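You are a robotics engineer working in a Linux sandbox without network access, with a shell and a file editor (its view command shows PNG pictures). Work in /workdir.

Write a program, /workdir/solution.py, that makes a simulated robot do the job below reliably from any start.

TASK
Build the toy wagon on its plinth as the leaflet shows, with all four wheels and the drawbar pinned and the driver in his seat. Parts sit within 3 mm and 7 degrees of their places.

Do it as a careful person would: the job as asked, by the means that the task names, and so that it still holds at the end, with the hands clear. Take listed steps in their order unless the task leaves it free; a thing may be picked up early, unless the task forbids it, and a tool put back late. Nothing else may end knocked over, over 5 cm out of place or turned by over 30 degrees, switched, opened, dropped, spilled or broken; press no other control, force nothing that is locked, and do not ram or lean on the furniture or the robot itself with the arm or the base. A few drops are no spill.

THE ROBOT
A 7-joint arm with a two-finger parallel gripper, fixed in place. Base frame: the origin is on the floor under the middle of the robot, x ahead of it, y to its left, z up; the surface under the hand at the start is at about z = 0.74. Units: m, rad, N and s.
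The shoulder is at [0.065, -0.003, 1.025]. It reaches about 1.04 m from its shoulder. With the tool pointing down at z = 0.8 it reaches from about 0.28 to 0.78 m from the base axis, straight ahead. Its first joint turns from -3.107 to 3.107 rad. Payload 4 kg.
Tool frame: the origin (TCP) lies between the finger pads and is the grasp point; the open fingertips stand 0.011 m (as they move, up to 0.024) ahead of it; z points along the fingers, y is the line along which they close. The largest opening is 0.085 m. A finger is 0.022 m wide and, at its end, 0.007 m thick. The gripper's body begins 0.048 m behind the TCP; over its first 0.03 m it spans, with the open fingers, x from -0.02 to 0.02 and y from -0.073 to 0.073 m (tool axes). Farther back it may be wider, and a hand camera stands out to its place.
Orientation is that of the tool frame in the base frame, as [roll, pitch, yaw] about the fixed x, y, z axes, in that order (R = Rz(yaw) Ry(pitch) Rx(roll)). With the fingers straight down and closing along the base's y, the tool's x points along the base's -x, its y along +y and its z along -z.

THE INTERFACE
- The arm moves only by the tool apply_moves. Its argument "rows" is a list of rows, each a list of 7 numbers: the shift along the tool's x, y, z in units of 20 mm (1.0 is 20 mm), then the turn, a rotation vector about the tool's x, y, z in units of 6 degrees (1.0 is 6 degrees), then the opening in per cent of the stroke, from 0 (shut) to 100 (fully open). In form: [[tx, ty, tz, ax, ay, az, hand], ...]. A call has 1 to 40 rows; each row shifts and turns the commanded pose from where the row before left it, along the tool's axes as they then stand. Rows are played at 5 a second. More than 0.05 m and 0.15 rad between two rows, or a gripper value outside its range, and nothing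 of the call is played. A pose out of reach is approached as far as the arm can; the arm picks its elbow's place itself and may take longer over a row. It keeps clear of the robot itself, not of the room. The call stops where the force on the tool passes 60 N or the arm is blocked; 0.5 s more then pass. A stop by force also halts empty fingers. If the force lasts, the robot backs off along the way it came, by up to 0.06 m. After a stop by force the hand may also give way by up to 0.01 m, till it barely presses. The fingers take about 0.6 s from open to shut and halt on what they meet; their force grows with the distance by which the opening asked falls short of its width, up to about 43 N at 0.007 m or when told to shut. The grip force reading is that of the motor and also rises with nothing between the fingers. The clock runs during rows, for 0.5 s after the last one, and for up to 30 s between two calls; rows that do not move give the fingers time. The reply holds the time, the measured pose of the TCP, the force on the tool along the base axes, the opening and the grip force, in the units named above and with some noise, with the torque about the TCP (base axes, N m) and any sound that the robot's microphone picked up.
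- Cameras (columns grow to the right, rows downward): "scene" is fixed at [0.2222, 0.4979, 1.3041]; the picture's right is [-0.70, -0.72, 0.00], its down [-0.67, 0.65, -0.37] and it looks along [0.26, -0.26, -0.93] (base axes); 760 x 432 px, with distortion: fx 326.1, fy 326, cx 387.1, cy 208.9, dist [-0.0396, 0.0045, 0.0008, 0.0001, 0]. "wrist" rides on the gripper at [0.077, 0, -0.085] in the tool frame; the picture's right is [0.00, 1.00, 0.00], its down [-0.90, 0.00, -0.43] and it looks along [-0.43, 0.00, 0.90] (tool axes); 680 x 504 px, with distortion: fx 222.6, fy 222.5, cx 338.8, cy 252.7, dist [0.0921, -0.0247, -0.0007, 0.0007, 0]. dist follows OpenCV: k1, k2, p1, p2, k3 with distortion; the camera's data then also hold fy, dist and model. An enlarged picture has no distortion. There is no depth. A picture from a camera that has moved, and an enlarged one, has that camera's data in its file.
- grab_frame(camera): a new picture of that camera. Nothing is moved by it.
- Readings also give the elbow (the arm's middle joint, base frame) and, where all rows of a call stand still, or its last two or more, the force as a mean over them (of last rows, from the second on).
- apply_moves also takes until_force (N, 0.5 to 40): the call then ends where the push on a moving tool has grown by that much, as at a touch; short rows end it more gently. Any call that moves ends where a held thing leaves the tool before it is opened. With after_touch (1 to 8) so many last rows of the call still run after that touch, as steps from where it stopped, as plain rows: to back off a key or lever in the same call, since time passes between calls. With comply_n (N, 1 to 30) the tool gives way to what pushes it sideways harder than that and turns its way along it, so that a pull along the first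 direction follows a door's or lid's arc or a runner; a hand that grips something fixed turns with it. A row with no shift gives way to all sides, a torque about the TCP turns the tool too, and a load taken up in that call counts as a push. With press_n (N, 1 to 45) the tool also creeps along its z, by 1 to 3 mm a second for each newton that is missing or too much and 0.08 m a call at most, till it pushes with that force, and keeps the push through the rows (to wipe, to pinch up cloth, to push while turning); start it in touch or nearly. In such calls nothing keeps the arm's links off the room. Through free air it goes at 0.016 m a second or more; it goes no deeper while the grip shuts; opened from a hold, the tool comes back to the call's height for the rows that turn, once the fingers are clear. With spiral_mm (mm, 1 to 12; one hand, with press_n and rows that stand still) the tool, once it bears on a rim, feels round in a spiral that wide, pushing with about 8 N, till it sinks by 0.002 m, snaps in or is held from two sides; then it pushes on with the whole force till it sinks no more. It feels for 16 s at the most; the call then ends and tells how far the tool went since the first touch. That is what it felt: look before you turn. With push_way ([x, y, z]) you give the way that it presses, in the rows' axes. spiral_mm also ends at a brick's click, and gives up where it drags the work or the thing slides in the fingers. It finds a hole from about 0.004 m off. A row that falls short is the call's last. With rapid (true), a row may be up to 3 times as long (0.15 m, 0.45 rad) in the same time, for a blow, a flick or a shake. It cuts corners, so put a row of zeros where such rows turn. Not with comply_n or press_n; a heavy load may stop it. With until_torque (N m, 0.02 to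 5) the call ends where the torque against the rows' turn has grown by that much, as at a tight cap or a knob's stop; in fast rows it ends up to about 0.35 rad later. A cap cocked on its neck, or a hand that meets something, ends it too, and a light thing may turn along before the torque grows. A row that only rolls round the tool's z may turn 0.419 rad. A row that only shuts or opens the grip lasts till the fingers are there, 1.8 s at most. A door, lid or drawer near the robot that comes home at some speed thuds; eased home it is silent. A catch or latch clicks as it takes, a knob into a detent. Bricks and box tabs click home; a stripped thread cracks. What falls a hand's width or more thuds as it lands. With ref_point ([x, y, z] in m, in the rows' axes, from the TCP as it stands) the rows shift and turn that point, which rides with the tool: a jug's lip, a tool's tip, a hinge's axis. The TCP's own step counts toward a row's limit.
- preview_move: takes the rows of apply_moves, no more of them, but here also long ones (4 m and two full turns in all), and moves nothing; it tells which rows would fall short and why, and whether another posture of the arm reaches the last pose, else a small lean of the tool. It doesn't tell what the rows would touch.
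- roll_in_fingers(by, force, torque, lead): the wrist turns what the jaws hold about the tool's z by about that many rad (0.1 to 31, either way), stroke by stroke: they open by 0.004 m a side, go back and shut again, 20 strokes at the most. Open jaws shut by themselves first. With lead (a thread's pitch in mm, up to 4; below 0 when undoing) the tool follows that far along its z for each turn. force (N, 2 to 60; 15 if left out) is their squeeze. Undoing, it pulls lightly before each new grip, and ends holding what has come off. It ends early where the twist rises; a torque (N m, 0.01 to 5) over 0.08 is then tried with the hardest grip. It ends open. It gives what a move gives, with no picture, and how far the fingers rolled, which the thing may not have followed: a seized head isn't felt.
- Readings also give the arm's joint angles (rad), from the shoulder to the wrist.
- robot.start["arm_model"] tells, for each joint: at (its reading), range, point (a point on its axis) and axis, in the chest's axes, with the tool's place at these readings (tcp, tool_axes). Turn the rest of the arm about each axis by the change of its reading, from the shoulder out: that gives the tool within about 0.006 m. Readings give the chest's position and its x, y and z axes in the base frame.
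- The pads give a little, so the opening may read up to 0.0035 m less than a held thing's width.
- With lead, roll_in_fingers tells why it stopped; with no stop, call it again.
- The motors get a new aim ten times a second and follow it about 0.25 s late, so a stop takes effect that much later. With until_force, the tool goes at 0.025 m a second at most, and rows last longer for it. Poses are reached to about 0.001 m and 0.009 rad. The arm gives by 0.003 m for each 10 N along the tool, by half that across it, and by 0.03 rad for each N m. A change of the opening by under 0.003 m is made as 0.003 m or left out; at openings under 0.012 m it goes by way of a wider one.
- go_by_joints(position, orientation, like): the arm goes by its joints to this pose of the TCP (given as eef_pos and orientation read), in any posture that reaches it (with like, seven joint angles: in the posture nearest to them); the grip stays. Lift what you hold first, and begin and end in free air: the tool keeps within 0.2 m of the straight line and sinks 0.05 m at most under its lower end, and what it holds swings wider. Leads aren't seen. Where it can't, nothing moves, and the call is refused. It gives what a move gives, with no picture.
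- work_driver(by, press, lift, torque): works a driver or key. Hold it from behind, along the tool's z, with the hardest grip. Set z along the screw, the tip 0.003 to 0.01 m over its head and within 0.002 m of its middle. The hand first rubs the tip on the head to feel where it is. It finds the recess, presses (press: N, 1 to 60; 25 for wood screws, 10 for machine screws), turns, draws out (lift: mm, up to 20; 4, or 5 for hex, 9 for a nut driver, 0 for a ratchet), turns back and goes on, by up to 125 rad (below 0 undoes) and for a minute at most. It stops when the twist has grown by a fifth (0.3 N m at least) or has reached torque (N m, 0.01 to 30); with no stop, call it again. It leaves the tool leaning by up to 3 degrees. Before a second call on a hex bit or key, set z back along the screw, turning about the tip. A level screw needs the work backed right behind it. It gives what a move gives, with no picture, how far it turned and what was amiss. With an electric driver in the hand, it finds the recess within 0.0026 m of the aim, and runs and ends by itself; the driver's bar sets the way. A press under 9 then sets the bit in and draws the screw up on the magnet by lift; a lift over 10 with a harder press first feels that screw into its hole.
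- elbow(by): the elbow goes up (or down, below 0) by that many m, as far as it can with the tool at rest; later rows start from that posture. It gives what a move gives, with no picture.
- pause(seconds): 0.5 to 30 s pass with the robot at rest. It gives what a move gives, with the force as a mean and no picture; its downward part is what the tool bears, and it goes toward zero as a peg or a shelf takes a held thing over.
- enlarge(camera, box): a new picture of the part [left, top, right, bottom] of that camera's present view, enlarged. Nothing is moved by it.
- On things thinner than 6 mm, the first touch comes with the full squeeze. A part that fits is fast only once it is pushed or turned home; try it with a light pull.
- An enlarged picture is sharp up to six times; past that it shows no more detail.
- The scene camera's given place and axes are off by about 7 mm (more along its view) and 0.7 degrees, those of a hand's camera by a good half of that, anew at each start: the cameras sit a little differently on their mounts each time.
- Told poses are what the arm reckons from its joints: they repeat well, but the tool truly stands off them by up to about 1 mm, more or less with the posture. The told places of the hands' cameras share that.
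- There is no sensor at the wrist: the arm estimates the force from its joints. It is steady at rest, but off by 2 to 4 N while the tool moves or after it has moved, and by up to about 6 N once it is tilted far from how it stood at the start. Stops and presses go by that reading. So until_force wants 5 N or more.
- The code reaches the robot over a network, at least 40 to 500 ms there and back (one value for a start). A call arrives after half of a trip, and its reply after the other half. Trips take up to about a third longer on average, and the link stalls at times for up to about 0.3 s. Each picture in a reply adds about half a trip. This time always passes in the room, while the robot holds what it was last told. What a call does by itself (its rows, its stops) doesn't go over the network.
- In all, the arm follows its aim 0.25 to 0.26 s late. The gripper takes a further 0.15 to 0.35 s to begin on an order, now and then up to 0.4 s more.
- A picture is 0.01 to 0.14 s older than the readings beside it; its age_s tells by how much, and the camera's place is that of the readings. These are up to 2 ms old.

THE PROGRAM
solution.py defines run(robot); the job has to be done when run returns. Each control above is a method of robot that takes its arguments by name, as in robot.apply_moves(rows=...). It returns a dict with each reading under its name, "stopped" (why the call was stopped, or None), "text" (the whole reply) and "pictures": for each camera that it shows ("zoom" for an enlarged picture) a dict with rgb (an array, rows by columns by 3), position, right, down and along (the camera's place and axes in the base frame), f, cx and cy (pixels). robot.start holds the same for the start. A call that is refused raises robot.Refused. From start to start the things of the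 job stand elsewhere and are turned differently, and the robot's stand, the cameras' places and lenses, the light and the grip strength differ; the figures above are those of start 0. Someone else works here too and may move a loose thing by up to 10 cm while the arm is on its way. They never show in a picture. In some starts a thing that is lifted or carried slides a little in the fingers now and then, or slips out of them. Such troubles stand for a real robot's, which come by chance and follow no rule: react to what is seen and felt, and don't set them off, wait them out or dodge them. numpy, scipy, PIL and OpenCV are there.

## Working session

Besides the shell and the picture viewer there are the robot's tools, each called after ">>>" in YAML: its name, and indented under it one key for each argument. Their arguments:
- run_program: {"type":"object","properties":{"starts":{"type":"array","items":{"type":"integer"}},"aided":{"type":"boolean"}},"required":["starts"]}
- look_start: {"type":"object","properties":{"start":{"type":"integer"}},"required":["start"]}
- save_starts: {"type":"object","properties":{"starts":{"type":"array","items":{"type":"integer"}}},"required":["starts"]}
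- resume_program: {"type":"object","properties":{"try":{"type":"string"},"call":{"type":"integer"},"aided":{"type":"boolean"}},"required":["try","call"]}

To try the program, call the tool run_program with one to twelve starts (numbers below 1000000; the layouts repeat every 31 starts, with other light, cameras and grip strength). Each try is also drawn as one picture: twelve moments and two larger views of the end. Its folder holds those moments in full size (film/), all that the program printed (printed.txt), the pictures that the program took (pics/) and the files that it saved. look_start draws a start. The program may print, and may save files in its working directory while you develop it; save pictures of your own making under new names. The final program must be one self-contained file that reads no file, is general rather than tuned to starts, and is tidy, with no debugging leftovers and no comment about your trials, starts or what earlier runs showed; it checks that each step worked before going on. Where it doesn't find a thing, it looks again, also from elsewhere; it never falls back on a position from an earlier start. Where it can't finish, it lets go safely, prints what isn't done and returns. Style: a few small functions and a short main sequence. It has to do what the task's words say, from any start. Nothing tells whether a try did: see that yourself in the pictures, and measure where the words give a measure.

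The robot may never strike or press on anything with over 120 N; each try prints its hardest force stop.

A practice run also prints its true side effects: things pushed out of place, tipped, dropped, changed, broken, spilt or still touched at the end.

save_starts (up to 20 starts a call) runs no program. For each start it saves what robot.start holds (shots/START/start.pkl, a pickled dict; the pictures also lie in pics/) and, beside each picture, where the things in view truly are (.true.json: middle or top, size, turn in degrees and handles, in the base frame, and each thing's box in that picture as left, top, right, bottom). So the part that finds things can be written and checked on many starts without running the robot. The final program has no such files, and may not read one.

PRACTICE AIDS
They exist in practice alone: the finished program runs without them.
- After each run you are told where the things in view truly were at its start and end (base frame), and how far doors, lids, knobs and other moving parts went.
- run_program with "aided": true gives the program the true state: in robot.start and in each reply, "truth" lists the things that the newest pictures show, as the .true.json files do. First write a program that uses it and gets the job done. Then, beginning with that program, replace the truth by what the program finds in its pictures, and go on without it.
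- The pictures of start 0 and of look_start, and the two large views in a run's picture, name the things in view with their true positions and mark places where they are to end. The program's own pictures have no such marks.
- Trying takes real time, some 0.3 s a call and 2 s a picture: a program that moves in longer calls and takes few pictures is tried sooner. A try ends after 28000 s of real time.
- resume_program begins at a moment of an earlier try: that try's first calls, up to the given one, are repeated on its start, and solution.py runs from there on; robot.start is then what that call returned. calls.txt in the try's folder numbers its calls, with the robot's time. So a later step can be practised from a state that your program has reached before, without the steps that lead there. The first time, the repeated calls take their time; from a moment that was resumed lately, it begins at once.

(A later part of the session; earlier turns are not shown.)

```bash
cd /workdir && cp -r src tmp/src_036 && cat src/10_geometry.py src/25_kit.py
```

```text
"""Builds the toy wagon on its plinth, in the order of the leaflet.

Every part is found by fitting its shape to pictures of the hand camera. A planner picks a grip that suits both
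where the part lies and where it goes, by way of a holder or a free spot on the mat if it has to. Each part is
measured again in the fingers, put in under a force guard and looked at afterwards.

Lengths are in mm, angles in rad unless named otherwise, and poses are 4 x 4 matrices in the base frame.
"""
from contextlib import suppress
from functools import lru_cache
from itertools import chain, islice, product

import cv2
import numpy as np
from scipy.linalg import block_diag
from scipy.spatial import cKDTree
from scipy.spatial.transform import Rotation

X, Y, Z = np.eye(3)
DEG = np.pi / 180
DEBUG = True


class Setback(Exception):
    """A step did not work; it may when it is tried afresh."""


# ---------------------------------------------------------------- geometry

def frame(at=(0, 0, 0), turn=(0, 0, 0)):
    pose = np.eye(4)
    pose[:3, :3] = cv2.Rodrigues(np.array(turn, float))[0]
    pose[:3, 3] = at
    return pose


def axes_frame(y, z, at=(0, 0, 0)):
    pose = frame(at)
    pose[:3, :3] = np.column_stack([np.cross(y, z), y, z])
    return pose


def inv(pose):
    return np.linalg.inv(pose)


def moved(pose, points):
    return np.asarray(points) @ pose[:3, :3].T + pose[:3, 3]


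def shifted(poses, by):
    poses = poses.copy()
    poses[..., :3, 3] += by
    return poses


def norm(vectors):
    return np.linalg.norm(vectors, axis=-1)


def unit(vectors):
    return vectors / np.maximum(norm(vectors), 1e-9)[..., None]


def dot(a, b):
    return np.sum(a * b, axis=-1)


def turn_of(pose):
    return Rotation.from_matrix(pose[:3, :3]).as_rotvec()


def angle_between(one, other):
    return np.arccos(np.clip((np.sum(one[:3, :3] * other[:3, :3]) - 1) / 2, -1, 1))


def turn_between(a, b):
    """The shortest turn that takes direction a to direction b."""
    axis = np.cross(a, b)
    return unit(axis if norm(axis) > 1e-8 else np.cross(a, (0.1, 0.9, 0.3))) * np.arctan2(norm(axis), a @ b)


def heading(vector):
    return np.arctan2(vector[..., 1], vector[..., 0])


def line(start, end, step=45.0, turn=0.14, count=1):
    """Poses in even steps from start (left out) to end."""
    shift, spin = end[:3, 3] - start[:3, 3], turn_of(inv(start) @ end)
    count = int(np.ceil(max(norm(shift) / step, norm(spin) / turn, count)))
    return [shifted(start @ frame(turn=spin * k / count), shift * k / count) for k in range(1, count + 1)]


def ring(count):
    angles = (np.arange(count) + 0.5) * 2 * np.pi / count
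    return np.column_stack([np.cos(angles), np.sin(angles), np.zeros(count)])


def middles(length, step):
    """Where the pieces of a length, cut into steps, have their middles, from -1 to 1."""
    count = max(1, int(np.ceil(length / step)))
    return (np.arange(count) + 0.5) * 2 / count - 1
# ---------------------------------------------------------------- the kit

# The wagon's frame has its origin in the middle of the deck's top, x toward the tail and z up.
BENCH_HEIGHT = 740.0
BOARD, BENCH, AXLE = -63.0, -75.0, -28.0
BOARD_X, BOARD_Y = (-230, 115), (-440, 440)
AXLE_ENDS = list(product((62, -62), (1, -1)))
HITCH_HOLE = (-88, 0)
SEAT_HOLES = [(-52, 18), (-52, -18)]
STAKE_HOLES = list(product((82, -8), (28, -28)))
DECK_HOLES = np.array([HITCH_HOLE, *SEAT_HOLES, *STAKE_HOLES], float)


def chassis_shape():
    shape = Shape(step=2.5).box((-100, 100), (-40, 40), (-16, 0), WOOD).box((-100, -74), (-20, 20), (-35, -16), WOOD)
    for (x, y), radius in zip(DECK_HOLES, (2.8, 4.3, 4.3, 5.3, 5.3, 5.3, 5.3)):
        shape.hole((x, y, 0), radius, WOOD)
    for x in (-62, 62):
        shape.box((x - 12, x + 12), (-48, 48), (-40, -16), WOOD)
    for x, side in AXLE_ENDS:
        shape.turned([(47, 6), (86.5, 6), (88, 4.5)], WOOD, frame((x, 0, AXLE), X * -side * np.pi / 2))
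        out = ring(20)
        rim = out * 2.65 + np.outer(np.sqrt(36 - (2.65 * out[:, 0]) ** 2), Z) + (x, side * 77.5, AXLE)
        shape.add_edges(rim, unit(np.roll(rim, 1, axis=0) - np.roll(rim, -1, axis=0)), Z, -out, WOOD, RIM)
    return shape


def block_shape(half_x, half_y, height, holes=(), radius=0):
    shape = Shape(step=2.5).box((-half_x, half_x), (-half_y, half_y), (-height, 0))
    for x, y in holes:
        shape.hole((x, y, 0), radius)
    return shape


class Kind:
    """A sort of part: its shape, the turns that leave it the same, the ways it can lie and the ways to grip it."""

    def __init__(self, name, count, colour, shape, ups, odd_ups=(), flips=(), is_round=False):
        self.name, self.count, self.colour, self.shape, self.is_round = name, count, colour, shape, is_round
        self.flips = np.array([frame(), *(frame(turn=axis * np.pi) for axis in flips)])
        spins = [frame(turn=Z * angle * DEG) for angle in range(0, 360, 15 if is_round else 360)]
        self.same = np.array([flip @ spin for flip in self.flips for spin in spins])
        self.ups, self.steady = unit(np.array([*ups, *odd_ups], float)), len(ups)
        self.grips, self.widths, self.costs = np.zeros((0, 4, 4)), np.zeros(0), np.zeros(0)

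    def grip(self, points, width, closing, toward, reach, leans, cost=0.0):
        """Adds grips about the points. The tool leans off toward by the leans (degrees, either way) about the
        closing line, and the foremost corner of the pads gets by reach beyond the point."""
        for point, lean, flip in product(points, sorted({*leans, *(-np.array(leans))}), (1, -1)):
            sin, cos = abs(np.sin(lean * DEG)), np.cos(lean * DEG)
            tool = axes_frame(closing * flip, moved(frame(turn=closing * lean * DEG), toward), point)
            inset = min(PAD_HALF_WIDTH, reach / 2 / max(sin, 1e-6))
            aside = (PAD_HALF_WIDTH - inset) * np.sign(tool[:3, 0] @ toward)
            tool = tool @ frame((-aside, 0, (reach - inset * sin) / cos - fingertip(width)))
            self.grips = np.append(self.grips, [tool], axis=0)
            self.widths, self.costs = np.append(self.widths, width), np.append(self.costs, cost)
        return self

    def lying(self, up, yaw, at):
        """Its pose when it rests with that direction up and its middle over a point of a level surface."""
        pose = frame(turn=Z * yaw) @ frame(turn=turn_between(up, Z))
        middle = moved(pose, self.shape.middle)
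        return shifted(pose, at - np.r_[middle[:2], moved(pose, self.shape.corners)[:, 2].min()])

    def aligned(self, target, pose):
        """Of the poses that are as good as the target, the one that is turned least from pose."""
        options = target @ self.flips
        if self.is_round:
            options = [frame(target[:3, 3], turn_between(pose[:3, 2], option[:3, 2])) @ shifted(pose, -pose[:3, 3])
                       for option in options]
        return min(options, key=lambda option: angle_between(option, pose))


def pin_kind():
    shape = Shape(1.0).turned([(0, 1.3), (3, 2.5), (26, 2.5), (26, 4), (33, 4), (33, 6.5), (34, 7), (43.5, 7),
                               (45, 6.2), (46, 4.2)], BROWN)
    kind = Kind("linchpin", 5, BROWN, shape, [X], [Z, -Z, (1, 0, 0.145), (1, 0, -0.4), (1, 0, -1)], is_round=True)
    kind.grip([(-6.5, 0, 38.5)], 14, Y, -Z, 4.0, (0,), 0.5)
    kind.grip([(-7.3, 0, 39)], 14, Y, -Z, 5.0, (15,), 4)
    kind.grip([(0, 0, 38.5)], 14, Y, -X, 5.5, (0, 15, 30, 38, 45, 52, 60))
    kind.grip([(0, 0, 32), (0, 0, 45)], 14, Y, -X, 5.5, (0,), 1)
    kind.grip([(0, 0, 38.5)], 14, Y, -Z, 5.5, (0, 16, 24))
    kind.grip([(0, 0, 38.5)], 14, Y, -X, 3.5, (0, 20, 32, 45), 6)
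    kind.grip([(0, 0, 49)], 14, Y, -X, 3.5, (0,), 6)
    kind.grip([(0, 0, 19.5)], 8, Y, -X, 4.0, (0, 8), 4)
    kind.grip([(0, 0, 12.5)], 5, Y, -X, 4.5, (0, 8, 20, 45), 4)
    kind.grip([(0, 0, 2)], 5, Y, -X, 4.5, (0,), 7)
    kind.grip([(0, 0, 12.5), (0, 0, 4)], 5, Y, -X, 3.0, (0, 8, 20, 32), 11)
    return kind.grip([(0, 0, 12)], 5, Y, Z, 8.0, (0, 20), 4)


def wheel_kind():
    shape = Shape(2.0).turned([(-12, 10), (-11, 11), (-6, 11), (-6, 27.5), (-4.5, 29), (4.5, 29), (6, 27.5), (6, 11),
                               (11, 11), (12, 10)], RED)
    kind = Kind("wheel", 4, RED, shape, [Z], [X, (0.33, 0, 0.94)], [X], is_round=True)
    kind.grip([(0, 0, 0)], 58, Y, -X, 12.0, (0, 8, 16))
    return kind.grip([(0, 0, 0)], 58, Y, -Z, 9.0, (0, 20, 35, 45, 55), 1)


def stake_kind():
    shape = Shape().turned([(0, 3.5), (1.5, 5), (12, 5), (12, 7.5), (18, 7.5), (19.5, 6.3), (24, 7.5), (44, 7.5),
                            (48.5, 6.3), (50, 7.5), (56, 7.5), (56, 5), (66.5, 5), (68, 3.5)], WOOD)
    kind = Kind("stake", 4, WOOD, shape, [X], is_round=True)
    kind.grip([(0, 0, 46)], 15, Y, -Z, 12.0, (0, 10, 20, 30))
    kind.grip([(0, 0, 36)], 15, Y, -X, 6.0, (0, 20, 35, 45, 55), 1)
    kind.grip([(0, 0, 18), (0, 0, 50)], 15, Y, -X, 5.0, (0, 20, 35, 45, 55), 3)
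    kind.grip([(0, 0, 9), (0, 0, 59)], 15, Y, -X, 4.5, (0,), 4)
    return kind.grip([(0, 0, -2), (0, 0, 70)], 10, Y, -X, 4.5, (0, 10), 6)


def driver_kind():
    shape = Shape().turned([(0, 8.5), (1.5, 10), (27, 10), (30, 8), (32, 5.5)], YELLOW)
    shape.turned([(32, 5.5), (33.5, 7.6), (36, 9), (40, 9), (44, 7.5)], WOOD)
    shape.turned([(44, 12), (46, 12), (46, 8), (52, 7.1), (53, 6)], GREY)
    kind = Kind("driver", 1, YELLOW, shape, [Z, (1, 0, 0.047)], is_round=True)
    kind.grip([(0, 0, 45)], 24, Y, -Z, 9.0, (0, 10, 20, 30), 1)
    kind.grip([(0, 0, 20)], 20, Y, -X, 7.0, (0, 20, 35, 45, 55))
    kind.grip([(0, 0, 8)], 20, Y, -X, 5.0, (0, 20, 35, 45), 5)
    return kind.grip([(0, 0, 45), (0, 0, 50)], 24, Y, -X, 7.0, (0, 20, 35, 45), 6)


def rail_kind():
    shape = Shape(2.5).box((-61, 61), (-10, 10), (-5.1, 5.1), BLUE)
    for x, side in product((-45, 45), (1, -1)):
        shape.hole((x, 0, 5.1 * side), 5.5, BLUE, Z * side)
    kind = Kind("side rail", 2, BLUE, shape, [Z], [Y], [X, Y, Z])
    for x, cost in ((0, 0), (22, 1.5), (48, 5)):
        kind.grip([(x, 0, 0)], 20, Y, -Z, 4.0, (0, 10, 20, 30, 40), cost)
    return kind.grip([(64, 0, 0)], 20, Y, -Z, 4.0, (0,), 12)


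def drawbar_kind():
    shape = Shape(2.0).box((-80, 10.6), (-8, 8), (-5, 5), BLUE).box((10.6, 14), (-6.9, 6.9), (-3.6, 3.6), BLUE)
    shape.box((-92, -80), (-21.5, 21.5), (-5, 5), BLUE).box((-90, -82), (-24, 24), (-3.3, 3.3), BLUE).joined()
    shape.hole(Z * 5, 3.3, BLUE).hole(Z * -5, 3.3, BLUE, -Z)
    kind = Kind("drawbar", 1, BLUE, shape, [Z], flips=[X])
    kind.grip([(-50, 0, 0)], 16, Y, -Z, 3.5, (0, 10, 20, 30, 40))
    kind.grip([(-86, 0, 0)], 48, Y, -Z, 3.5, (0, 15, 30), 4)
    return kind.grip([(-5, 0, 0)], 16, Y, -Z, 3.5, (0, 15, 30, 40), 4)


def seat_kind():
    shape = Shape().box((-15, 15), (-28, 28), (0, 18), BLUE).box((11.5, 15), (-28, 28), (18, 32), BLUE)
    shape.joined().hole((-1, 0, 18), 10.6, BLUE)
    for y in (-18, 18):
        shape.turned([(-10, 2.8), (-8.8, 4), (0, 4)], WOOD, frame(Y * y))
    kind = Kind("seat", 1, BLUE, shape, [-X], [Z, (-0.63, 0, 0.77), (0.63, 0, 0.77), X, (0.47, 0, -0.88), Y, -Y])
    kind.grip([(0, 0, 9)], 56, Y, -Z, 6.5, (0, 10, 20, 30, 40))
    kind.grip([(0, y, 9) for y in (-16, 0, 16)], 30, X, -Z, 4.0, (0, 15, 30), 2)
    kind.grip([(0, y, 10) for y in (-19, 19)], 30, X, -Z, 5.0, (38, 45, 52), 4)
    for toward in (X, -X, Z):
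        kind.grip([(0, 0, 9)], 56, Y, toward, 7.0, (0, 20, 40), 2)
    return kind


CHASSIS = chassis_shape()
PIN, WHEEL, STAKE, DRIVER = pin_kind(), wheel_kind(), stake_kind(), driver_kind()
RAIL, DRAWBAR, SEAT = rail_kind(), drawbar_kind(), seat_kind()
KINDS = (WHEEL, STAKE, RAIL, DRAWBAR, SEAT, DRIVER, PIN)


class Part(Thing):
    def __init__(self, kind, pose):
        super().__init__(kind.shape, pose)
        self.kind, self.score, self.is_close = kind, 1.0, False

    @property
    def centre(self):
        """About where its centre of mass is."""
        poses, halves, _ = zip(*self.shape.solids)
        return moved(self.pose, np.average(np.array(poses)[:, :3, 3], axis=0, weights=np.prod(halves, axis=1)))


class Slot:
    """Where a part sits in a host. out is the shift that just frees it; it may be let go by drop short of its seat.
    Into a tight slot, a part has to be twisted."""

    def __init__(self, kind, host, local, out, drop=0.0, is_tight=False):
        self.kind, self.host, self.local, self.drop, self.is_tight = kind, host, local, drop, is_tight
        self.way, self.depth = unit(out), norm(out)

    @property
    def pose(self):
        return self.host.pose @ self.local

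    def offset(self, part):
        """How far a part is out along the slot, how far aside of it, and by how much it is turned."""
        shift = part.pose[:3, 3] - self.pose[:3, 3]
        turn = angle_between(self.kind.aligned(self.pose, part.pose), part.pose)
        return shift @ self.way, norm(np.cross(shift, self.way)), turn

    def holds(self, part):
        if part.kind is not self.kind or norm(part.pose[:3, 3] - self.pose[:3, 3]) > self.depth + 4:
            return False
        out, aside, turn = self.offset(part)
        return -5 < out < self.depth and aside < 4 and turn < (28 if self.kind is STAKE else 15) * DEG
```

```bash
cd /workdir && cat src/70_work.py
```

```text
# ---------------------------------------------------------------- handling

TOUCH = 8.0  # N
HOVER = 7.0  # how far before a slot a part is looked at
NUDGES = ((0, 0), (-1.6, 0), (1.6, 0), (0, 1.5), (0, -1.5), (-3.2, 0), (3.2, 0))


class Builder:
    """Finds, takes and puts in parts."""

    def __init__(self, arm):
        self.arm, self.bench = arm, Bench()
        self.held, self.grasp, self.width = None, None, None
        self.misses = []  # where grips and shoves have been tried since a part was last got hold of

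    def in_hand(self):
        self.held.pose = self.arm.tool @ self.grasp
        return self.held

    def balls(self):
        """What moves with the tool."""
        if self.held is None:
            return np.vstack([hand_balls(round(self.arm.opening)), finger_shape(round(self.arm.asked)).balls])
        own = self.held.shape.balls
        return np.vstack([hand_balls(self.width), np.c_[moved(self.grasp, own[:, :3]), own[:, 3]]])

    def cross_to(self, end):
        """Goes to a pose by the lowest way that clears everything, known or not."""
        arm, things, balls = self.arm, self.bench.others() + self.bench.floors, self.balls()
        for level in BOARD + np.array([58, 78, 100, 120, 140, 165, 200, 240]):
            first, last = (shifted(pose, Z * max(level - lowest(balls, pose), 0)) for pose in (arm.tool, end))
            path = [first, *arm.swing(first, last)]
            dense = [pose for leg in zip(path, path[1:]) for pose in line(*leg, step=12, turn=0.05)]
            if clearance(balls, dense, things).min() >= 11:
                break
        arm.follow(line(arm.tool, first) + path + [last] + line(last, end, 30) + [end])
        self.check_grip()

    def travel(self, end, careful=0.0):
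        """Goes up, across and down to a pose, in a plain posture; the last part of the way down is felt."""
        arm, above = self.arm, shifted(end, careful * Z)
        for attempt in range(3):
            arm.raise_elbow()
            if self.held is None and (arm.is_wound() or attempt == 2):
                self.cross_to(arm.rest())
                arm.unwind()
            self.cross_to(above)
            if arm.is_at(above):
                break
            if DEBUG: print('Astray', (arm.joints / DEG).round(), above[:3, 3].round(), arm.tool[:3, 3].round(), (arm.posture(above)[0] / DEG).round())
        else:
            raise Setback("the arm does not get where it should")
        if careful and not arm.move(end, 5, until_force=1.5 * TOUCH):
            arm.move(above)
            raise Setback("something is in the way")

    def check_grip(self):
        if self.held is not None and self.arm.opening < 2.5:
            name, self.held = self.held.kind.name, None
            raise Setback(f"the {name} has slipped out of the fingers")

    def survey(self, wide=False):
        """Looks over the whole jig, or the bench around it, then closely at what is in doubt."""
        arm, bench, views = self.arm, self.bench, []
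        arm.asked = STROKE
        for y in np.array([315, 105, -105, -315]) * np.copysign(1 + wide / 8, arm.tool[1, 3]):
            self.travel(upright(0, (-150 + 30 * wide, y, 215 + 30 * wide)) @ frame(turn=Y * (15 + 8 * wide) * DEG))
            corners = product((-265, 215 + 180 * wide), (y - 200, y + 200), [BOARD])
            views.append(arm.look(np.array(list(corners))))
        for slot in bench.holders:
            bench.examine(slot, views)
        bench.track(views)
        for part in bench.parts:
            part.is_close = False
        self.clear_up(bench.discover(views))

    def clear_up(self, doubts):
        looked = [(0, 0, 999)]
        for doubt in doubts:
            if any(kind.colour == doubt.kind.colour for kind in self.bench.missing()) and len(looked) < 6:
                if norm(doubt.middle - looked).min() > 35:
                    looked.append(doubt.middle)
                    self.inspect(doubt)

    def search(self, kind):
        """Looks for a lost part around the jig, then where the wagon and the holders may hide it."""
        self.survey(wide=True)
        for x, y in ((-90, 0), (0, 60), (0, -60), (100, 40), (100, -40), (40, 320), (-100, 305), (-100, -285)):
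            if kind in self.bench.missing():
                self.inspect(Part(PIN, PIN.lying(X, 0, np.array([x, y, BOARD]))))

    def check_wagon(self):
        """Looks from both sides at all that has been put in, and more closely at what does not seem to sit."""
        arm, bench, views = self.arm, self.bench, []
        slots = [slot for slot in bench.places if bench.part_in(slot) or slot is bench.open_places()[0]]
        arm.asked = STROKE
        for side in np.array([1, -1]) * np.copysign(1, arm.tool[1, 0]):
            self.travel(frame((-30, side * 50, 100), np.radians((-20 * side, -10, 0))) @ upright(side * np.pi / 2))
            views.append(arm.look(np.array(list(product((-185, 110), (-50 * side, 110 * side), (BOARD, 50))))))
        for slot in slots:
            expected = bench.part_in(slot)
            bench.examine(slot, views)
            if expected and not bench.is_filled(slot):
                bench.examine(slot, self.stereo(expected, bench.part_in(slot)))
        bench.track(views)
        self.clear_up(bench.discover(views))

    def stereo(self, thing, double=None):
        """Two close views of a thing, from where least of it is hidden; none if it is out of reach."""
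        arm, others, options = self.arm, self.bench.others(thing, double), []
        outward = unit(np.cross(thing.middle - arm.shoulder, Z))
        near = [other for other in others if other.distance([thing.middle]) < 90]
        points = thing.corners[thing.corners[:, 2] >= thing.middle[2]]
        arm.asked = STROKE
        for spin, lean, distance in product(range(0, 360, 30), (0, 18, 36), (105, 150)):
            aimed = frame(thing.middle, outward * lean * DEG) @ upright(spin * DEG)
            pair = np.array([aimed @ frame((-30, side, -distance)) for side in (-60, 60)])
            cost = arm.strain(pair).sum() + abs(arm.roll(aimed) - arm.joints[6]) + distance / 40
            for eye in (pair @ arm.mount)[:, :3, 3]:
                cost += 25 * np.mean(np.any([other.hides(points, eye, -0.5) for other in near], axis=0))
            options.append((cost + 12 - clearance(self.balls(), pair, others).min(), pair))
        (cost, pair), views = min(options, key=lambda option: option[0]), []
        for pose in sorted(pair if np.isfinite(cost) else [], key=lambda pose: norm((pose - arm.tool)[:3, 3])):
            self.travel(pose)
            views.append(arm.look(np.vstack([thing.corners, thing.middle + ring(8) * 62]), 12))
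        return views

    def inspect(self, part):
        """Looks closely at where a loose part is thought to be, and notes what truly lies there."""
        bench, views = self.bench, self.stereo(part)
        bench.parts = [other for other in bench.parts if other is not part]
        bench.track(views)
        known = list(bench.parts)
        bench.discover(views)
        for new in bench.parts:
            new.is_close |= new not in known and norm(new.middle - part.middle) < 25

    def verify(self, slot):
        """Looks at a slot from here and, if no part shows seated in it, from two better places."""
        expected = self.bench.part_in(slot) or Part(slot.kind, slot.pose)
        self.bench.examine(slot, [self.arm.look(np.vstack([expected.corners, expected.middle + ring(8) * 45]))])
        if not self.bench.is_filled(slot):
            self.bench.examine(slot, self.stereo(expected, self.bench.part_in(slot)))

    def sight_source(self, station, tool):
        """From just before the grip, sees that the part is still there. Gives the tool's pose, set right."""
        bench, part, before = self.bench, station.part, station.part.pose
        views = [self.arm.look(np.vstack([part.corners, tool[:3, 3] + ring(8) * 50]))]
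        bench.track(views)
        if station.slot:
            bench.examine(station.slot, views)
            part = bench.part_in(station.slot)
        count = len(bench.parts)
        bench.discover(views)
        if part not in bench.parts or len(bench.parts) > count:
            raise Setback(f"things have moved at the {station.kind.name}")
        return part, part.kind.aligned(part.pose, before) @ inv(before) @ tool

    def take(self, station, grip):
        arm, width, tool = self.arm, station.kind.widths[grip], station.tool(grip)
        arm.asked = max(width + PLAY, 45)
        self.travel(tool @ frame(Z * -BACK))
        part, tool = self.sight_source(station, tool)
        opening = max(width + np.linspace(PLAY, LEAST_PLAY, 3),
                      key=lambda opening: clearance(hand_balls(opening), tool, self.bench.others(part), 3)[0])
        arm.set_fingers(opening)
        path = line(arm.tool, tool @ frame(Z * -40), 5) + line(tool @ frame(Z * -40), tool @ frame(Z * -8), 5)
        if not (arm.follow(path, until_force=TOUCH) and arm.move(tool, 1.5, until_force=TOUCH)):
            if DEBUG: print('   touched', (inv(tool) @ arm.tool)[:3, 3].round(1), arm.force)
            if norm((arm.tool - tool)[:3, 3]) > 3:
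                arm.move(arm.tool @ frame(Z * -40))
                raise Setback(f"the fingers meet something on their way to the {part.kind.name}")
            arm.move(shifted(arm.tool, Z))
        arm.set_fingers(0)
        if DEBUG: print('   shut', round(arm.opening, 1), 'of', width, (inv(tool) @ arm.tool)[:3, 3].round(1), arm.force.round(1))
        if not -4.5 < arm.opening - width < 2:
            arm.set_fingers(opening)
            arm.move(arm.tool @ frame(Z * -40))
            raise Setback(f"the fingers have missed the {part.kind.name}")
        self.bench.parts.remove(part)
        self.held, self.width = part, width
        self.grasp = frame(moved(inv(arm.tool), tool[:3, 3]) * (1, 0, 1)) @ inv(tool) @ part.pose

    def lift(self, out):
        arm, free = self.arm, shifted(self.arm.tool, out)
        if not arm.follow(line(arm.tool, free, 5) + line(free, shifted(free, 10 * Z), 5), until_force=25):
            self.check_grip()
            raise Setback(f"the {self.held.kind.name} does not come free")

    def sight_held(self, slot=None):
        """Measures how the part sits in the fingers and, in the same picture, where the slot is."""
        arm, bench, part = self.arm, self.bench, self.in_hand()
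        views = [arm.look(np.vstack([part.corners, (slot.pose[:3, 3] if slot else part.middle) + ring(8) * 42]))]
        pads, others, fits = arm.tool @ frame(Z * (fingertip(self.width) - 6)), bench.others(), []
        least = 0.9 * edge_count(part, views, others)
        for turn, along, aside in product((0, 12, -12, 26, -26), (0, 6, -6), (0, 6, -6)):
            guess = Thing(part.shape, pads @ frame((aside, 0, along), Y * turn * DEG) @ inv(pads) @ part.pose)
            fits.append(fit(guess, views, (1.5, 0.5, 1.5, 1.5, 6, 1.5), others, 4, pads, least))
            if fits[-1][1] > (0.65 if len(fits) == 1 else 0.8):
                break
        pose, score = max(fits, key=lambda entry: entry[1])
        unslid = fit(part, views, (0.15, 0.5, 0.15, 1.5, 0.6, 1.5), others, 2, pads)
        if DEBUG: d = inv(pads) @ pose @ inv(part.pose) @ pads; print('   (loose', d[:3, 3].round(1), (turn_of(d) / DEG).round(1), round(score, 2), round(unslid[1], 2))
        if unslid[1] > 0.87 * score:
            pose, score = unslid
        if DEBUG: d = inv(pads) @ pose @ inv(part.pose) @ pads; print('   in hand', d[:3, 3].round(1), (turn_of(d) / DEG).round(1), round(score, 2), len(fits))
        if score < SURE:
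            raise Setback(f"the {part.kind.name} does not show well in the fingers")
        self.grasp = inv(arm.tool) @ pose
        if slot and not bench.refit(slot.host, views, self.in_hand()):
            bench.refit(slot.host, [arm.look(slot.host.corners)], self.in_hand())

    def aim(self, slot, out):
        """The tool's pose that has the part in line with the slot, so far out of its seat."""
        return shifted(slot.kind.aligned(slot.pose, self.in_hand().pose), slot.way * out) @ inv(self.grasp)

    def line_up(self, slot):
        """Brings the part before the slot's mouth, looking again after every large correction."""
        for _ in range(4):
            self.sight_held(slot)
            seated, hover = self.aim(slot, slot.drop), self.aim(slot, slot.depth + HOVER)
            if clearance(hand_balls(self.width), seated, self.bench.others() + self.bench.floors[1:])[0] < -2:
                raise Setback(f"the {slot.kind.name} has slid too far in the fingers")
            if norm((hover - self.arm.tool)[:3, 3]) < 3 and angle_between(hover, self.arm.tool) < 3 * DEG:
                break
            self.arm.move(hover, 5, until_force=1.5 * TOUCH)

    def approach(self, slot, nudge):
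        """Closes in on the mouth. The part is taken to be off by the nudge: away from the camera, and aside."""
        sight = self.in_hand().pose[:3, 3] - (self.arm.tool @ self.arm.mount)[:3, 3]
        aside = unit(np.cross(slot.way, sight))
        self.grasp = shifted(self.grasp, nudge @ np.array([np.cross(aside, slot.way), aside]) @ self.arm.tool[:3, :3])
        for gap in (4.5, 2):
            self.arm.move(self.aim(slot, slot.depth + gap), 1.5, until_force=TOUCH)

    def push_in(self, slot, force):
        """Pushes along the slot until the part sits or is held up. Gives how far it is still short."""
        self.arm.move(self.aim(slot, slot.drop or (0 if slot.kind is DRAWBAR else -0.8)), 1.5, until_force=force)
        self.check_grip()
        if DEBUG: print('   pushed', np.round(np.array(slot.offset(self.in_hand())) / (1, 1, DEG), 1), 'of', slot.depth, self.arm.force.round(1))
        return slot.offset(self.in_hand())[0] - slot.drop

    def twist(self, slot, feed, count=4):
        """Turns the part to and fro about the slot's axis, so many times, while it goes in by the feed."""
        out = slot.offset(self.in_hand())[0]
        turns = np.tile([1, 2, 1, 0, -1, -2, -1, 0], count) * (0.14 if slot.is_tight else 0.07 if slot.kind.is_round else 0.025)
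        way = line(self.arm.tool, self.aim(slot, out - feed), count=len(turns))
        self.arm.follow([pose @ self.grasp @ frame(turn=Z * turn) @ inv(self.grasp) for pose, turn in zip(way, turns)])
        self.check_grip()

    def giving(self, slot):
        """Notes how far a pin has slid up in the fingers. Gives how far the slot has sunk with a tipping chassis."""
        chassis, pin = self.bench.chassis, self.in_hand()
        views = [self.arm.look(np.vstack([chassis.corners, pin.corners]))]
        pose, score = fit(chassis, views, (1, 1.5, 1.5, 4, 2, 0.5), [*self.bench.parts, pin], 6)
        if score < SURE:
            raise Setback("the chassis does not show well")
        slid, score = fit(pin, views, (0.3, 0.3, 4, 1, 1, 1), self.bench.others(), 3)
        if DEBUG: print('   slid', (slid - pin.pose)[:3, 3].round(1), round(score, 2))
        if score > SURE:
            self.grasp = self.grasp @ frame(Z * (slid - pin.pose)[2, 3])
        return (slot.pose - pose @ slot.local)[2, 3]

    def work_in(self, slot):
        """Twists a tight pin in, no faster than it slides: a straight push would tip the chassis.
        Gives how far it is still short."""
        if slot.offset(self.in_hand())[0] > slot.depth:
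            self.arm.move(self.aim(slot, slot.depth - 2.5), 0.5, until_force=TOUCH)
        shorts = []
        while True:
            sunk = self.giving(slot)
            shorts.append(slot.offset(self.in_hand())[0] + sunk)
            if DEBUG: print('   twisted', np.round(np.array(slot.offset(self.in_hand())) / (1, 1, DEG), 1), 'sunk', round(sunk, 1), self.arm.force.round(1), truth_of('linch', self.held.middle))
            if slot.offset(self.in_hand())[1] > 3 and shorts[-1] > slot.depth / 2:
                return slot.depth
            gains = -np.diff([shorts[0] + 1.5, *shorts])
            is_home = shorts[-1] < -1 or (shorts[-1] < 1.2 and gains[-1] < 0.6 and len(shorts) > 1)
            is_on_rim = shorts[-1] > slot.depth - 1.2 and (sunk > 0.8 or len(shorts) > 1)
            is_stuck = gains[-3:].sum() < 0.8 and len(shorts) > 3
            if is_home or is_on_rim or is_stuck or self.arm.force[2] > 3 * TOUCH:
                return shorts[-1]
            self.twist(slot, np.clip(gains[-1] + 1.0 - 1.2 * sunk, -1, min(5, shorts[-1] + 1.2)))

    def seat(self, slot):
        """Takes a part that is in line with its slot home. Gives how far it is still short."""
        if slot.is_tight:
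            return self.work_in(slot)
        short = self.push_in(slot, TOUCH)
        if 1.5 < short < slot.depth + 1.5 and slot.way[2] and slot in self.bench.places:
            self.twist(slot, 3, count=2)
            return self.push_in(slot, TOUCH)
        return self.push_in(slot, 1.5 * TOUCH) if 1.5 < short < slot.depth - slot.drop - 4 else short

    def put_in(self, slot, tool):
        self.travel(shifted(tool, slot.way * (slot.depth + HOVER - slot.drop)), careful=20)
        for nudge in NUDGES:
            self.line_up(slot)
            grasp = self.grasp
            self.approach(slot, nudge)
            if self.seat(slot) < (slot.depth - 5 if slot.is_tight else min(slot.depth - slot.drop - 5.5, 5)):
                return
            if slot.is_tight:
                self.twist(slot, -5)
            self.grasp = grasp
            self.arm.move(self.aim(slot, slot.depth + HOVER), 5, until_force=25)
        raise Setback(f"the {slot.kind.name} does not go in")

    def lay_down(self, tool):
        self.travel(shifted(tool, 12 * Z), careful=15)
        self.arm.move(shifted(tool, -0.5 * Z), 1.2, until_force=0.8 * TOUCH)

    def let_go(self):
        arm, part = self.arm, self.in_hand()
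        self.held, part.is_close = None, False
        self.bench.parts.append(part)
        arm.set_fingers(self.width + PLAY)
        arm.move(arm.tool @ frame(Z * -20), 5, until_force=20)
        arm.asked = max(self.width + PLAY, 45)
        arm.move(arm.tool @ frame(Z * (20 - BACK)), 12)

    def transfer(self, start, grip, end):
        """Takes a part from one station to another. A grip that fails is less likely to be chosen again."""
        self.misses.append(start.part.middle)
        try:
            self.take(start, grip)
            self.misses.clear()
            if end.slot and end.slot is start.slot:
                self.seat(end.slot)
            elif end.slot:
                self.lift(start.out)
                self.put_in(end.slot, end.tool(grip))
            else:
                self.lift(start.out)
                self.lay_down(end.tool(grip))
        except Setback:
            start.kind.costs[grip] += 1.5
            raise
        self.let_go()
        if end.slot:
            self.verify(end.slot)

    def set_down(self):
        """Lowers what the hand holds onto a free spot, however it hangs, and lets go."""
        arm, tool = self.arm, plan_release(self.arm, self.bench, self.in_hand(), hand_balls(self.width + PLAY))
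        with suppress(Setback):
            self.travel(shifted(tool, 35 * Z))
        if self.held is not None:
            arm.move(shifted(arm.tool, Z * ((tool - arm.tool)[2, 3] - 3)), 2, until_force=0.8 * TOUCH)
            self.let_go()

    def tries_at(self, part):
        return sum(norm(part.middle - place) < 4 for place in self.misses)

    def shove(self, part):
        """Pushes or rolls a loose part toward where it can be gripped. Tells whether there was a way to."""
        arm, bench = self.arm, self.bench
        plans = list(islice(shoves(arm, bench, part), 1 + 3 * self.tries_at(part))) if bench.is_loose(part) else []
        if plans:
            start, stroke, press = plans[-1]
            if DEBUG: print('Shove', part.kind.name, part.middle.round(), stroke.round(), start[:3, 2].round(2))
            self.misses.append(part.middle)
            arm.asked = 0
            self.travel(shifted(start, 4 * Z), careful=35)
            arm.move(shifted(start, -press * Z), 1.5, until_force=1.5 * TOUCH)
            arm.move(shifted(arm.tool, stroke), 2.5, until_force=1.5 * TOUCH)
            arm.move(shifted(arm.tool, 12 * Z), 2.5)
            part.pose, part.is_close = shifted(part.pose, (arm.tool - start)[:3, 3] * (1, 1, 0)), False
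            self.inspect(part)
        return bool(plans)

    def uncover(self, part):
        """Takes the last thing off the deck that stands near a part. Tells whether there was one to take."""
        placed = [self.bench.part_in(slot) for slot in self.bench.places if slot.kind in (STAKE, RAIL, SEAT, DRIVER)]
        near = [other for other in placed if other not in (None, part)
                and other.distance(part.corners * (1, 1, 0) + other.middle * Z).min() < 45]
        plan = near and plan_aside(self.arm, self.bench, near[-1])
        if plan:
            self.transfer(*plan)
        return bool(plan)

    def choose(self, slot):
        """The parts that have to move next for the slot to be filled, and a plan for one of them, or None."""
        arm, bench = self.arm, self.bench
        spares = [part for part in bench.parts if part.kind is slot.kind and bench.slot_of(part) not in bench.places]
        in_the_way = [part for part in filter(bench.is_loose, bench.others())
                      if blocks(part, slot) or is_hemmed_in(arm, bench, part, slot)]
        in_the_way += [part for part in bench.parts if (part.kind, slot.kind) == (RAIL, STAKE) and blocks(part, slot)]
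        spares = list(filter(slot.holds, bench.parts)) or [part for part in in_the_way if part in spares] or spares
        in_the_way = [part for part in in_the_way if part not in spares]
        plan = plan_for(arm, bench, spares, slot) if spares and not in_the_way else None
        if plan and plan[2].slot:
            start, grip, end = plan
            hand = hand_balls(start.kind.widths[grip] + PLAY), [end.tool(grip), shifted(end.tool(grip), end.out)]
            in_the_way = [part for part in filter(bench.is_loose, bench.others(start.part))
                          if clearance(*hand, [part], 3).min() < 3]
        return (in_the_way[:1], plan_aside(arm, bench, in_the_way[0])) if in_the_way else (spares, plan)

    def fill(self, slot):
        """Does what filling a place takes: searching, looking closely, clearing the way and moving parts."""
        bench = self.bench
        for _ in range(20):
            if bench.is_filled(slot):
                return
            if DEBUG: print('STEP', bench.places.index(slot), slot.kind.name)
            parts, plan = self.choose(slot)
            vague = [part for part in ([plan[0].part] if plan else parts) if bench.is_loose(part) and not part.is_close]
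            if not parts:
                self.search(slot.kind)
                if not self.choose(slot)[0]:
                    raise Setback(f"no spare {slot.kind.name} is to be seen")
            elif vague:
                self.inspect(vague[0])
            elif plan:
                start, grip, _ = plan
                tries = self.tries_at(start.part)
                is_risky = tries % 3 == 2 or (tries == 0 and start.costs[:, grip].min() > 25)
                if not (is_risky and self.shove(start.part)):
                    self.transfer(*plan)
            elif not any(map(self.shove, parts)) and not any(map(self.uncover, parts)):
                raise Setback(f"no way is found to take the {parts[0].kind.name}")
        raise Setback(f"no headway is made with the {slot.kind.name}")

    def withdraw(self):
        """Leaves the hand empty and well clear of everything."""
        if self.held is not None:
            self.set_down()
        self.travel(upright(0, (-150, 0, 215)) @ frame(turn=Y * 15 * DEG))


def build(builder):
    """Fills the places in their order. After a setback it empties the hand and looks over everything again."""
    bench, fewest, setbacks = builder.bench, len(builder.bench.places), 0
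    while setbacks < 8:
        try:
            if builder.held is not None:
                builder.set_down()
            builder.survey()
            if setbacks:
                builder.check_wagon()
            for slot in bench.open_places():
                if slot.kind is RAIL:
                    builder.check_wagon()
                if slot in bench.open_places()[1:]:
                    raise Setback(f"the {bench.open_places()[0].kind.name} has left its place")
                builder.fill(slot)
            builder.check_wagon()
            if not bench.open_places():
                return
            raise Setback("not every part sits in its place")
        except Setback as setback:
            print("Setback:", setback)
            setbacks = 1 if len(bench.open_places()) < fewest else setbacks + 1
            fewest = min(fewest, len(bench.open_places()))


def run(robot):
    builder = Builder(Arm(robot))
    try:
        measure_wagon(builder.arm)
        build(builder)
        builder.withdraw()
    except Setback as setback:
        print("Stopped:", setback)
    left = [slot.kind.name for slot in builder.bench.open_places()]
    print("Not done: " + ", ".join(left) if left else "The wagon is built.")
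```

```bash
cd /workdir && cat src/50_bench.py
```

```text
# ---------------------------------------------------------------- what is where

FREE, LEVEL = (6, 6, 6, 12, 12, 12), (5, 5, 0.2, 0.3, 0.3, 10)  # spreads of a part at any pose, and of one at rest
SURE = 0.5  # the share of a part's edges that has to be seen
COCKED = ((7, 11), (9, 21))  # how far out of its hole a stake may stick, and its lean there in degrees


def square(size):
    return np.ones((int(size) | 1,) * 2, np.uint8)


def outline_guesses(kind, view, evidence, pixel, level):
    """For each way that the kind can lie, the poses whose outlines take in most evidence around the pixel."""
    middle = view.at_height(pixel, level + 6)
    scale = 56 * view.grain(middle) / norm(np.ptp(kind.shape.corners, axis=0))
    window = cv2.warpAffine(evidence, np.c_[np.eye(2) * scale, 64 - pixel * scale], (128, 128))
    for up in kind.ups:
        trials = []
        for yaw in range(0, 360, 360 if kind.is_round and up[0] == 0 else 8):
            thing = Thing(kind.shape, kind.lying(up, yaw * DEG, middle - 6 * Z))
            stamp = view.draw(np.zeros((88, 88), np.float32), thing, [kind.colour], pixel - 44 / scale, scale)
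            _, merit, _, spot = cv2.minMaxLoc(cv2.matchTemplate(window, stamp, cv2.TM_CCORR))
            shift = view.at_height(pixel + (np.array(spot) - 20) / scale, level + 6) - middle
            trials.append((merit / scale ** 2, Part(kind, shifted(thing.pose, shift))))
        merits = np.array([trial[0] for trial in trials])
        peaks = np.all([merits >= np.roll(merits, k) for k in range(-6, 7)], axis=0)
        yield from (trials[k] for k in np.flatnonzero(peaks))


def edge_guesses(view, is_bare, level):
    """The lying stakes whose outlines have most edges under them, where the view shows bare wood at that level."""
    logs, trials = np.where(is_bare[..., None], np.log(view.blurred(1.0) + 5), np.nan), []
    middle = view.at_height(view.size / 2, level + 7.5)
    half = int(min(view.size[0] * view.grain(middle) / 2, 260))
    for yaw in np.radians(range(0, 180, 6)):
        plane = frame(middle, Z * yaw) @ frame((-half, -half, 0))
        across, along = (np.minimum(np.nan_to_num(norm(slope)), 0.08)
                         for slope in np.gradient(plan_view(view, logs, plane, 2 * half), axis=(0, 1)))
        sides, steps = cv2.blur(across, (44, 3)), cv2.blur(along, (3, 10))
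        merits = np.minimum(np.roll(sides, 8, axis=0), np.roll(sides, -8, axis=0))
        merits *= np.median([np.roll(steps, at, axis=1) for at in (-34, -22, 22, 34)], axis=0)
        _, merit, _, spot = cv2.minMaxLoc(merits)
        trials += [(merit, STAKE.lying(X, yaw, moved(plane, (*spot, -7.5) + shift * X))) for shift in (0, -9, 9)]
    return [Part(STAKE, pose) for merit, pose in sorted(trials, key=lambda trial: -trial[0])[:6] if merit > 0.001]


def coverage(part, evidence):
    """From 0 to 1, how well a part's outline and the evidence near it cover each other in the views."""
    agreed = disputed = 0
    for view, marks in evidence.items():
        own = view.draw(np.zeros(marks.shape, np.uint8), part, [part.kind.colour])
        gap = cv2.distanceTransform(1 - own, cv2.DIST_L2, 3)
        agreed += np.sum(marks[gap == 0] > 0)
        disputed += np.sum(marks[gap == 0] < 0) + np.sum(marks[(gap > 1) & (gap < 6 / view.grain(part.middle))] > 0)
    return agreed / (agreed + disputed + 1)


class Bench:
    """The jig around the chassis, the parts that have been seen, and the places where they belong."""

    def __init__(self):
        self.chassis = chassis = Thing(CHASSIS, frame())
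        self.leaflet = Thing(Shape(100).box((-4, 30), (62, 500), (0, 330)), frame((133, 0, BENCH), Y * 25 * DEG))
        self.floors = [Thing(Shape(100).box(xs, ys, (-thickness, 0)), frame(Z * top)) for xs, ys, top, thickness in (
            ((-96, 96), (-36, 36), 0, 1), (BOARD_X, BOARD_Y, BOARD, 60), ((-250, 400), (-560, 560), BENCH, 200))]
        self.fixtures = [chassis, self.leaflet, Thing(block_shape(73, 43, 23), frame(Z * -40))]
        self.parts, self.holders = [], []
        for x, y in product((-50, 40), (-195, 195)):
            self.holders += [Slot(WHEEL, self.add_block((x, y, -51), 31.8, 15.9), frame(Z * 19, X * np.pi / 2), Z * 11)]
        for kind, top, half, holes, radius, depth, drop in (
                (STAKE, (-17.5, 322.5, -48), (39, 39), list(product((-22.5, 22.5), repeat=2)), 5.6, 12, 3),
                (PIN, (-130, 305, -34), (13.9, 55.9), [(0, -40), (0, 0), (0, 40)], 3, 26, 8),
                (PIN, (-130, -285, -34), (13.9, 35.9), [(0, -20), (0, 20)], 3, 26, 8)):
            block = self.add_block(top, *half, holes, radius)
            self.holders += [Slot(kind, block, frame((*hole, -depth)), Z * depth, drop) for hole in holes]
        block = self.add_block((-160, -150, -50), 11.9, 31.9, [(0, -18), (0, 18)], 4.5)
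        self.holders += [Slot(SEAT, block, frame(), Z * 10, 3)]
        self.homes = {fixture: fixture.pose for fixture in self.fixtures}
        self.places = [
            *(Slot(WHEEL, chassis, frame((x, side * 60.5, AXLE), X * np.pi / 2), Y * side * 39.5)
              for x, side in AXLE_ENDS),
            *(Slot(PIN, chassis, frame((x, side * 77.5, AXLE - 20)), Z * 26, is_tight=True) for x, side in AXLE_ENDS),
            Slot(DRAWBAR, chassis, frame((*HITCH_HOLE, -21.6)), X * -26),
            Slot(PIN, chassis, frame((*HITCH_HOLE, -26)), Z * 26, is_tight=True),
            *(Slot(STAKE, chassis, frame((*hole, -12)), Z * 12) for hole in STAKE_HOLES),
            *(Slot(RAIL, chassis, frame((37, y, 49.1)), Z * 12) for y in (28, -28)),
            Slot(SEAT, chassis, frame((-52, 0, 0)), Z * 10),
            Slot(DRIVER, chassis, frame((-53, 0, 9)), Z * 9)]

    def add_block(self, top, half_x, half_y, holes=(), radius=0):
        self.fixtures.append(Thing(block_shape(half_x, half_y, top[2] - BOARD, holes, radius), frame(top)))
        return self.fixtures[-1]

    def others(self, *left_out):
        return [thing for thing in self.fixtures + self.parts if thing not in left_out]

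    def slot_of(self, part):
        return next((slot for slot in self.places + self.holders if slot.holds(part)), None)

    def is_loose(self, thing):
        return thing in self.parts and not self.slot_of(thing)

    def part_in(self, slot):
        return next((part for part in self.parts if slot.holds(part)), None)

    def is_filled(self, slot):
        part = self.part_in(slot)
        return part is not None and np.all(np.array(slot.offset(part)) < (2.0, 2.2, 6 * DEG))

    def open_places(self):
        return [slot for slot in self.places if not self.is_filled(slot)]

    def missing(self):
        return [kind for kind in KINDS if sum(part.kind is kind for part in self.parts) < kind.count]

    def evidence(self, view, colour):
        """1 where the view shows the colour and nothing known accounts for it, 0 where it can't tell, else -1."""
        rgb = view.blurred(1.0)
        like, (covered, owned) = likeness(rgb, colour), np.zeros((2, *rgb.shape[:2]), np.uint8)
        deck, board, bench = self.floors
        if colour == BROWN:
            around = cv2.morphologyEx(rgb[..., 1], cv2.MORPH_CLOSE, square(22 * view.f / (view.eye[2] - BOARD)))
            like = np.minimum(like, np.clip((1 - rgb[..., 1] / (around + 1)) / 0.22, 0, 1))
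        if colour == WOOD:
            inner = Shape(100).box(*(np.array([BOARD_X, BOARD_Y]) + (5, -5)), (-1, 0))
            view.draw(view.draw(owned, bench), Thing(inner, board.pose), ())
        alike = (WOOD, BROWN, RED, BLUE, YELLOW) if colour in (WOOD, BROWN) else (colour,)
        if WOOD in alike:
            view.draw(view.draw(owned, self.chassis), deck, None if colour == WOOD else ())
        for thing in (self.leaflet, view.fingers, *(part for part in self.parts if part.kind.colour in alike)):
            view.draw(owned, thing)
        for thing in self.others():
            view.draw(covered, thing)
        return np.float32(np.maximum(2 * like - 1, covered - 1.0) * (cv2.dilate(owned, square(3 + view.f / 90)) == 0))

    def patches(self, view, evidence):
        """The middles of the patches of evidence that are about as large as a part, with the levels under them."""
        _, _, stats, centres = cv2.connectedComponentsWithStats(
            cv2.morphologyEx(np.uint8(evidence > 0.2), cv2.MORPH_OPEN, square(2 + view.f / 300)))
        for area, pixel in sorted(zip(stats[1:, 4], centres[1:]), key=lambda patch: -patch[0])[:12]:
            points = np.array([view.at_height(pixel, floor.pose[2, 3] + 6) for floor in self.floors])
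            levels = [floor.pose[2, 3] for floor, point in zip(self.floors, points) if floor.distance([point]) < 35]
            if self.floors[1].distance([points[1] - 36 * Z]) < -20:
                levels.remove(BENCH)
            if levels and 70 < area * view.grain(points[1]) ** 2 < 12000:
                yield pixel, levels

    def identify(self, colour, evidence, view, pixel, levels):
        """The part that explains a patch best in all views."""
        guesses = [guess for kind, level in product(KINDS, levels) if kind.colour == colour
                   for guess in outline_guesses(kind, view, evidence[view], pixel, level)]
        guesses = sorted((guess for guess in guesses if self.misfit(guess[1]) < 9), key=lambda guess: -guess[0])
        parts = [part for merit, part in guesses[:10] if merit > 0.7 * guesses[0][0]]
        for part in parts:
            gloss = 0.3 * (colour == YELLOW)  # the share of a part that may mirror the jig
            part.score = self.measure(part, list(evidence)) * min(coverage(part, evidence) / (1 - gloss), 1)
            part.score /= 1 + (self.misfit(part) / 5) ** 4
        return max(parts, key=lambda part: part.score, default=None)

    def stake_on_wood(self, views):
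        """The likeliest stake on the deck or the bench, where it does not stand out in colour."""
        (deck, board, bench), parts = self.floors, []
        for view, (floor, cover) in product(views, ((deck, []), (bench, [board, self.chassis]))):
            bare = view.draw(np.zeros(view.rgb.shape[:2], np.uint8), floor)
            for thing in (view.fingers, *cover, *self.others(self.chassis)):
                if thing.corners[:, 2].max() > floor.pose[2, 3] + 5:
                    view.draw(bare, thing, ())
            parts += edge_guesses(view, cv2.erode(bare, square(3 + view.f / 90)) > 0, floor.pose[2, 3])
        for part in parts:
            part.score = self.measure(part, views) / (1 + (self.misfit(part) / 3) ** 4)
            if DEBUG: print('   wood', part.middle.round(1), part.pose[:3, 2].round(2), round(part.score, 2))
        return max(parts, key=lambda part: part.score, default=None)

    def misfit(self, part):
        """How far a part would float above, or sink into, what is around it."""
        return abs(clearance(part.shape.balls, part.pose, self.others(part) + self.floors)[0])

    def measure(self, part, views):
        """Fits a loose part to views from several places, level with what it lies on if that fits too."""
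        others = self.others(part)
        part.pose, score = fit(part, views, FREE if len(views) > 1 else LEVEL, others, reach=5)
        rested = self.rested(part)
        if rested is not None:
            pose, level_score = fit(Thing(part.shape, rested), views, LEVEL, others, reach=2)
            if level_score > 0.85 * score:
                part.pose, score = pose, max(score, level_score)
        return score

    def rested(self, part):
        """The part's pose set right onto a floor, or None if it doesn't seem to rest on one."""
        up, kind = part.pose[2, :3], part.kind
        turns = [frame(turn=Z * heading(up) * kind.is_round) @ flip for flip in kind.flips]
        nearest = max(np.vstack([moved(turn, kind.ups) for turn in turns]), key=up.dot)
        pose = frame(part.middle, turn_between(part.pose[:3, :3] @ nearest, Z)) @ shifted(part.pose, -part.middle)
        foot = Thing(part.shape, pose).corners[:, 2].min()
        level = min((floor.pose[2, 3] for floor in self.floors), key=lambda top: abs(top - foot))
        return shifted(pose, Z * (level - foot)) if nearest @ up > np.cos(7 * DEG) and -5 < foot - level < 3 else None

    def refit(self, host, views, *held):
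        """Fits the chassis or a holder as the views show it, and takes along what it holds."""
        home = self.homes[host]
        spread = (1.5, 1.5, 0.1 if host is self.chassis else 0.3, 0.05, 0.05, 0.4)
        pose, score = fit(Thing(host.shape, home), views, spread, [*self.others(host), *held], 3.5, home)
        if DEBUG: print('   host', (pose - self.homes[host])[:3, 3].round(1), round(turn_of(pose)[2] / DEG, 2), round(score, 2))
        if score > SURE:
            for part in [self.part_in(slot) for slot in self.places + self.holders if slot.host is host]:
                if part is not None:
                    part.pose = pose @ inv(host.pose) @ part.pose
            host.pose = pose
        return score > SURE

    def examine(self, slot, views):
        """Notes whether the views show a part in the slot, and how deep it sits."""
        along, across = (3, 0.4) if self.refit(slot.host, views) and slot in self.places else (0.5, 1.5)
        self.parts = [part for part in self.parts if not slot.holds(part)]
        spread, fits = np.r_[np.where(slot.way, along, across), 2, 2, 2], []
        least = 0.85 * edge_count(Part(slot.kind, slot.pose), views, self.others())
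        poses = [shifted(slot.pose, slot.way * out) for out in np.arange(0, slot.depth - 1, 5.5)]
        if slot.kind is STAKE and slot in self.places:
            poses += [slot.pose @ frame(Z * out, way * lean * DEG) for out, lean in COCKED for way in ring(10)]
        for pose in poses:
            part = Part(slot.kind, pose)
            part.pose, part.score = fit(part, views, spread, self.others(), reach=3, least=least)
            fits.append(part)
            if part.score > 0.8 or (len(fits) > 5 and fits[0].score > SURE):
                break
        part = max(fits, key=lambda part: part.score + 0.05 * (part is fits[0]))
        if DEBUG: print('   examine', slot.kind.name, slot.pose[:3, 3].round(), np.round(np.array(slot.offset(part)) / (1, 1, DEG), 1), round(part.score, 2))
        if part.score > SURE and slot.holds(part):
            self.parts.append(part)

    def track(self, views):
        """Follows the loose parts that the views take in, and forgets those that are no longer where they were."""
        for part in list(filter(self.is_loose, self.parts)):
            others = self.others(part)
            if any(view.shows(part.corners, others).mean() > 0.6 for view in views):
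                part.pose, score = fit(part, views, LEVEL, others)
                if DEBUG: print('   track', part.kind.name, part.middle.round(1), round(score, 2))
                if score < SURE:
                    self.parts.remove(part)

    def discover(self, views):
        """Adds the loose parts that the views show. Gives those that are in doubt, the likeliest first."""
        doubts = []
        for colour in (RED, BLUE, YELLOW, BROWN) + (WOOD,) * (STAKE in self.missing()):
            evidence = {view: self.evidence(view, colour) for view in views}
            for view in views:
                tried = [(-99, -99)]
                while patch := next((p for p in self.patches(view, evidence[view]) if norm(p[0] - tried).min() > 3), None):
                    tried.append(patch[0])
                    part = self.identify(colour, evidence, view, *patch)
                    if DEBUG and part: print('   blob', part.kind.name, part.middle.round(1), part.pose[2, :3].round(2), round(part.score, 2))
                    if part is not None and part.score > (0.45 if part.kind in self.missing() else 0.6):
                        self.parts.append(part)
                        evidence = {each: self.evidence(each, colour) for each in views}
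                    elif part is not None:
                        doubts.append(part)
        if STAKE in self.missing() and (part := self.stake_on_wood(views)):
            (self.parts if part.score > 0.6 else doubts).append(part)
        return sorted((part for part in doubts if part.score > 0.05), key=lambda part: -part.score)
```

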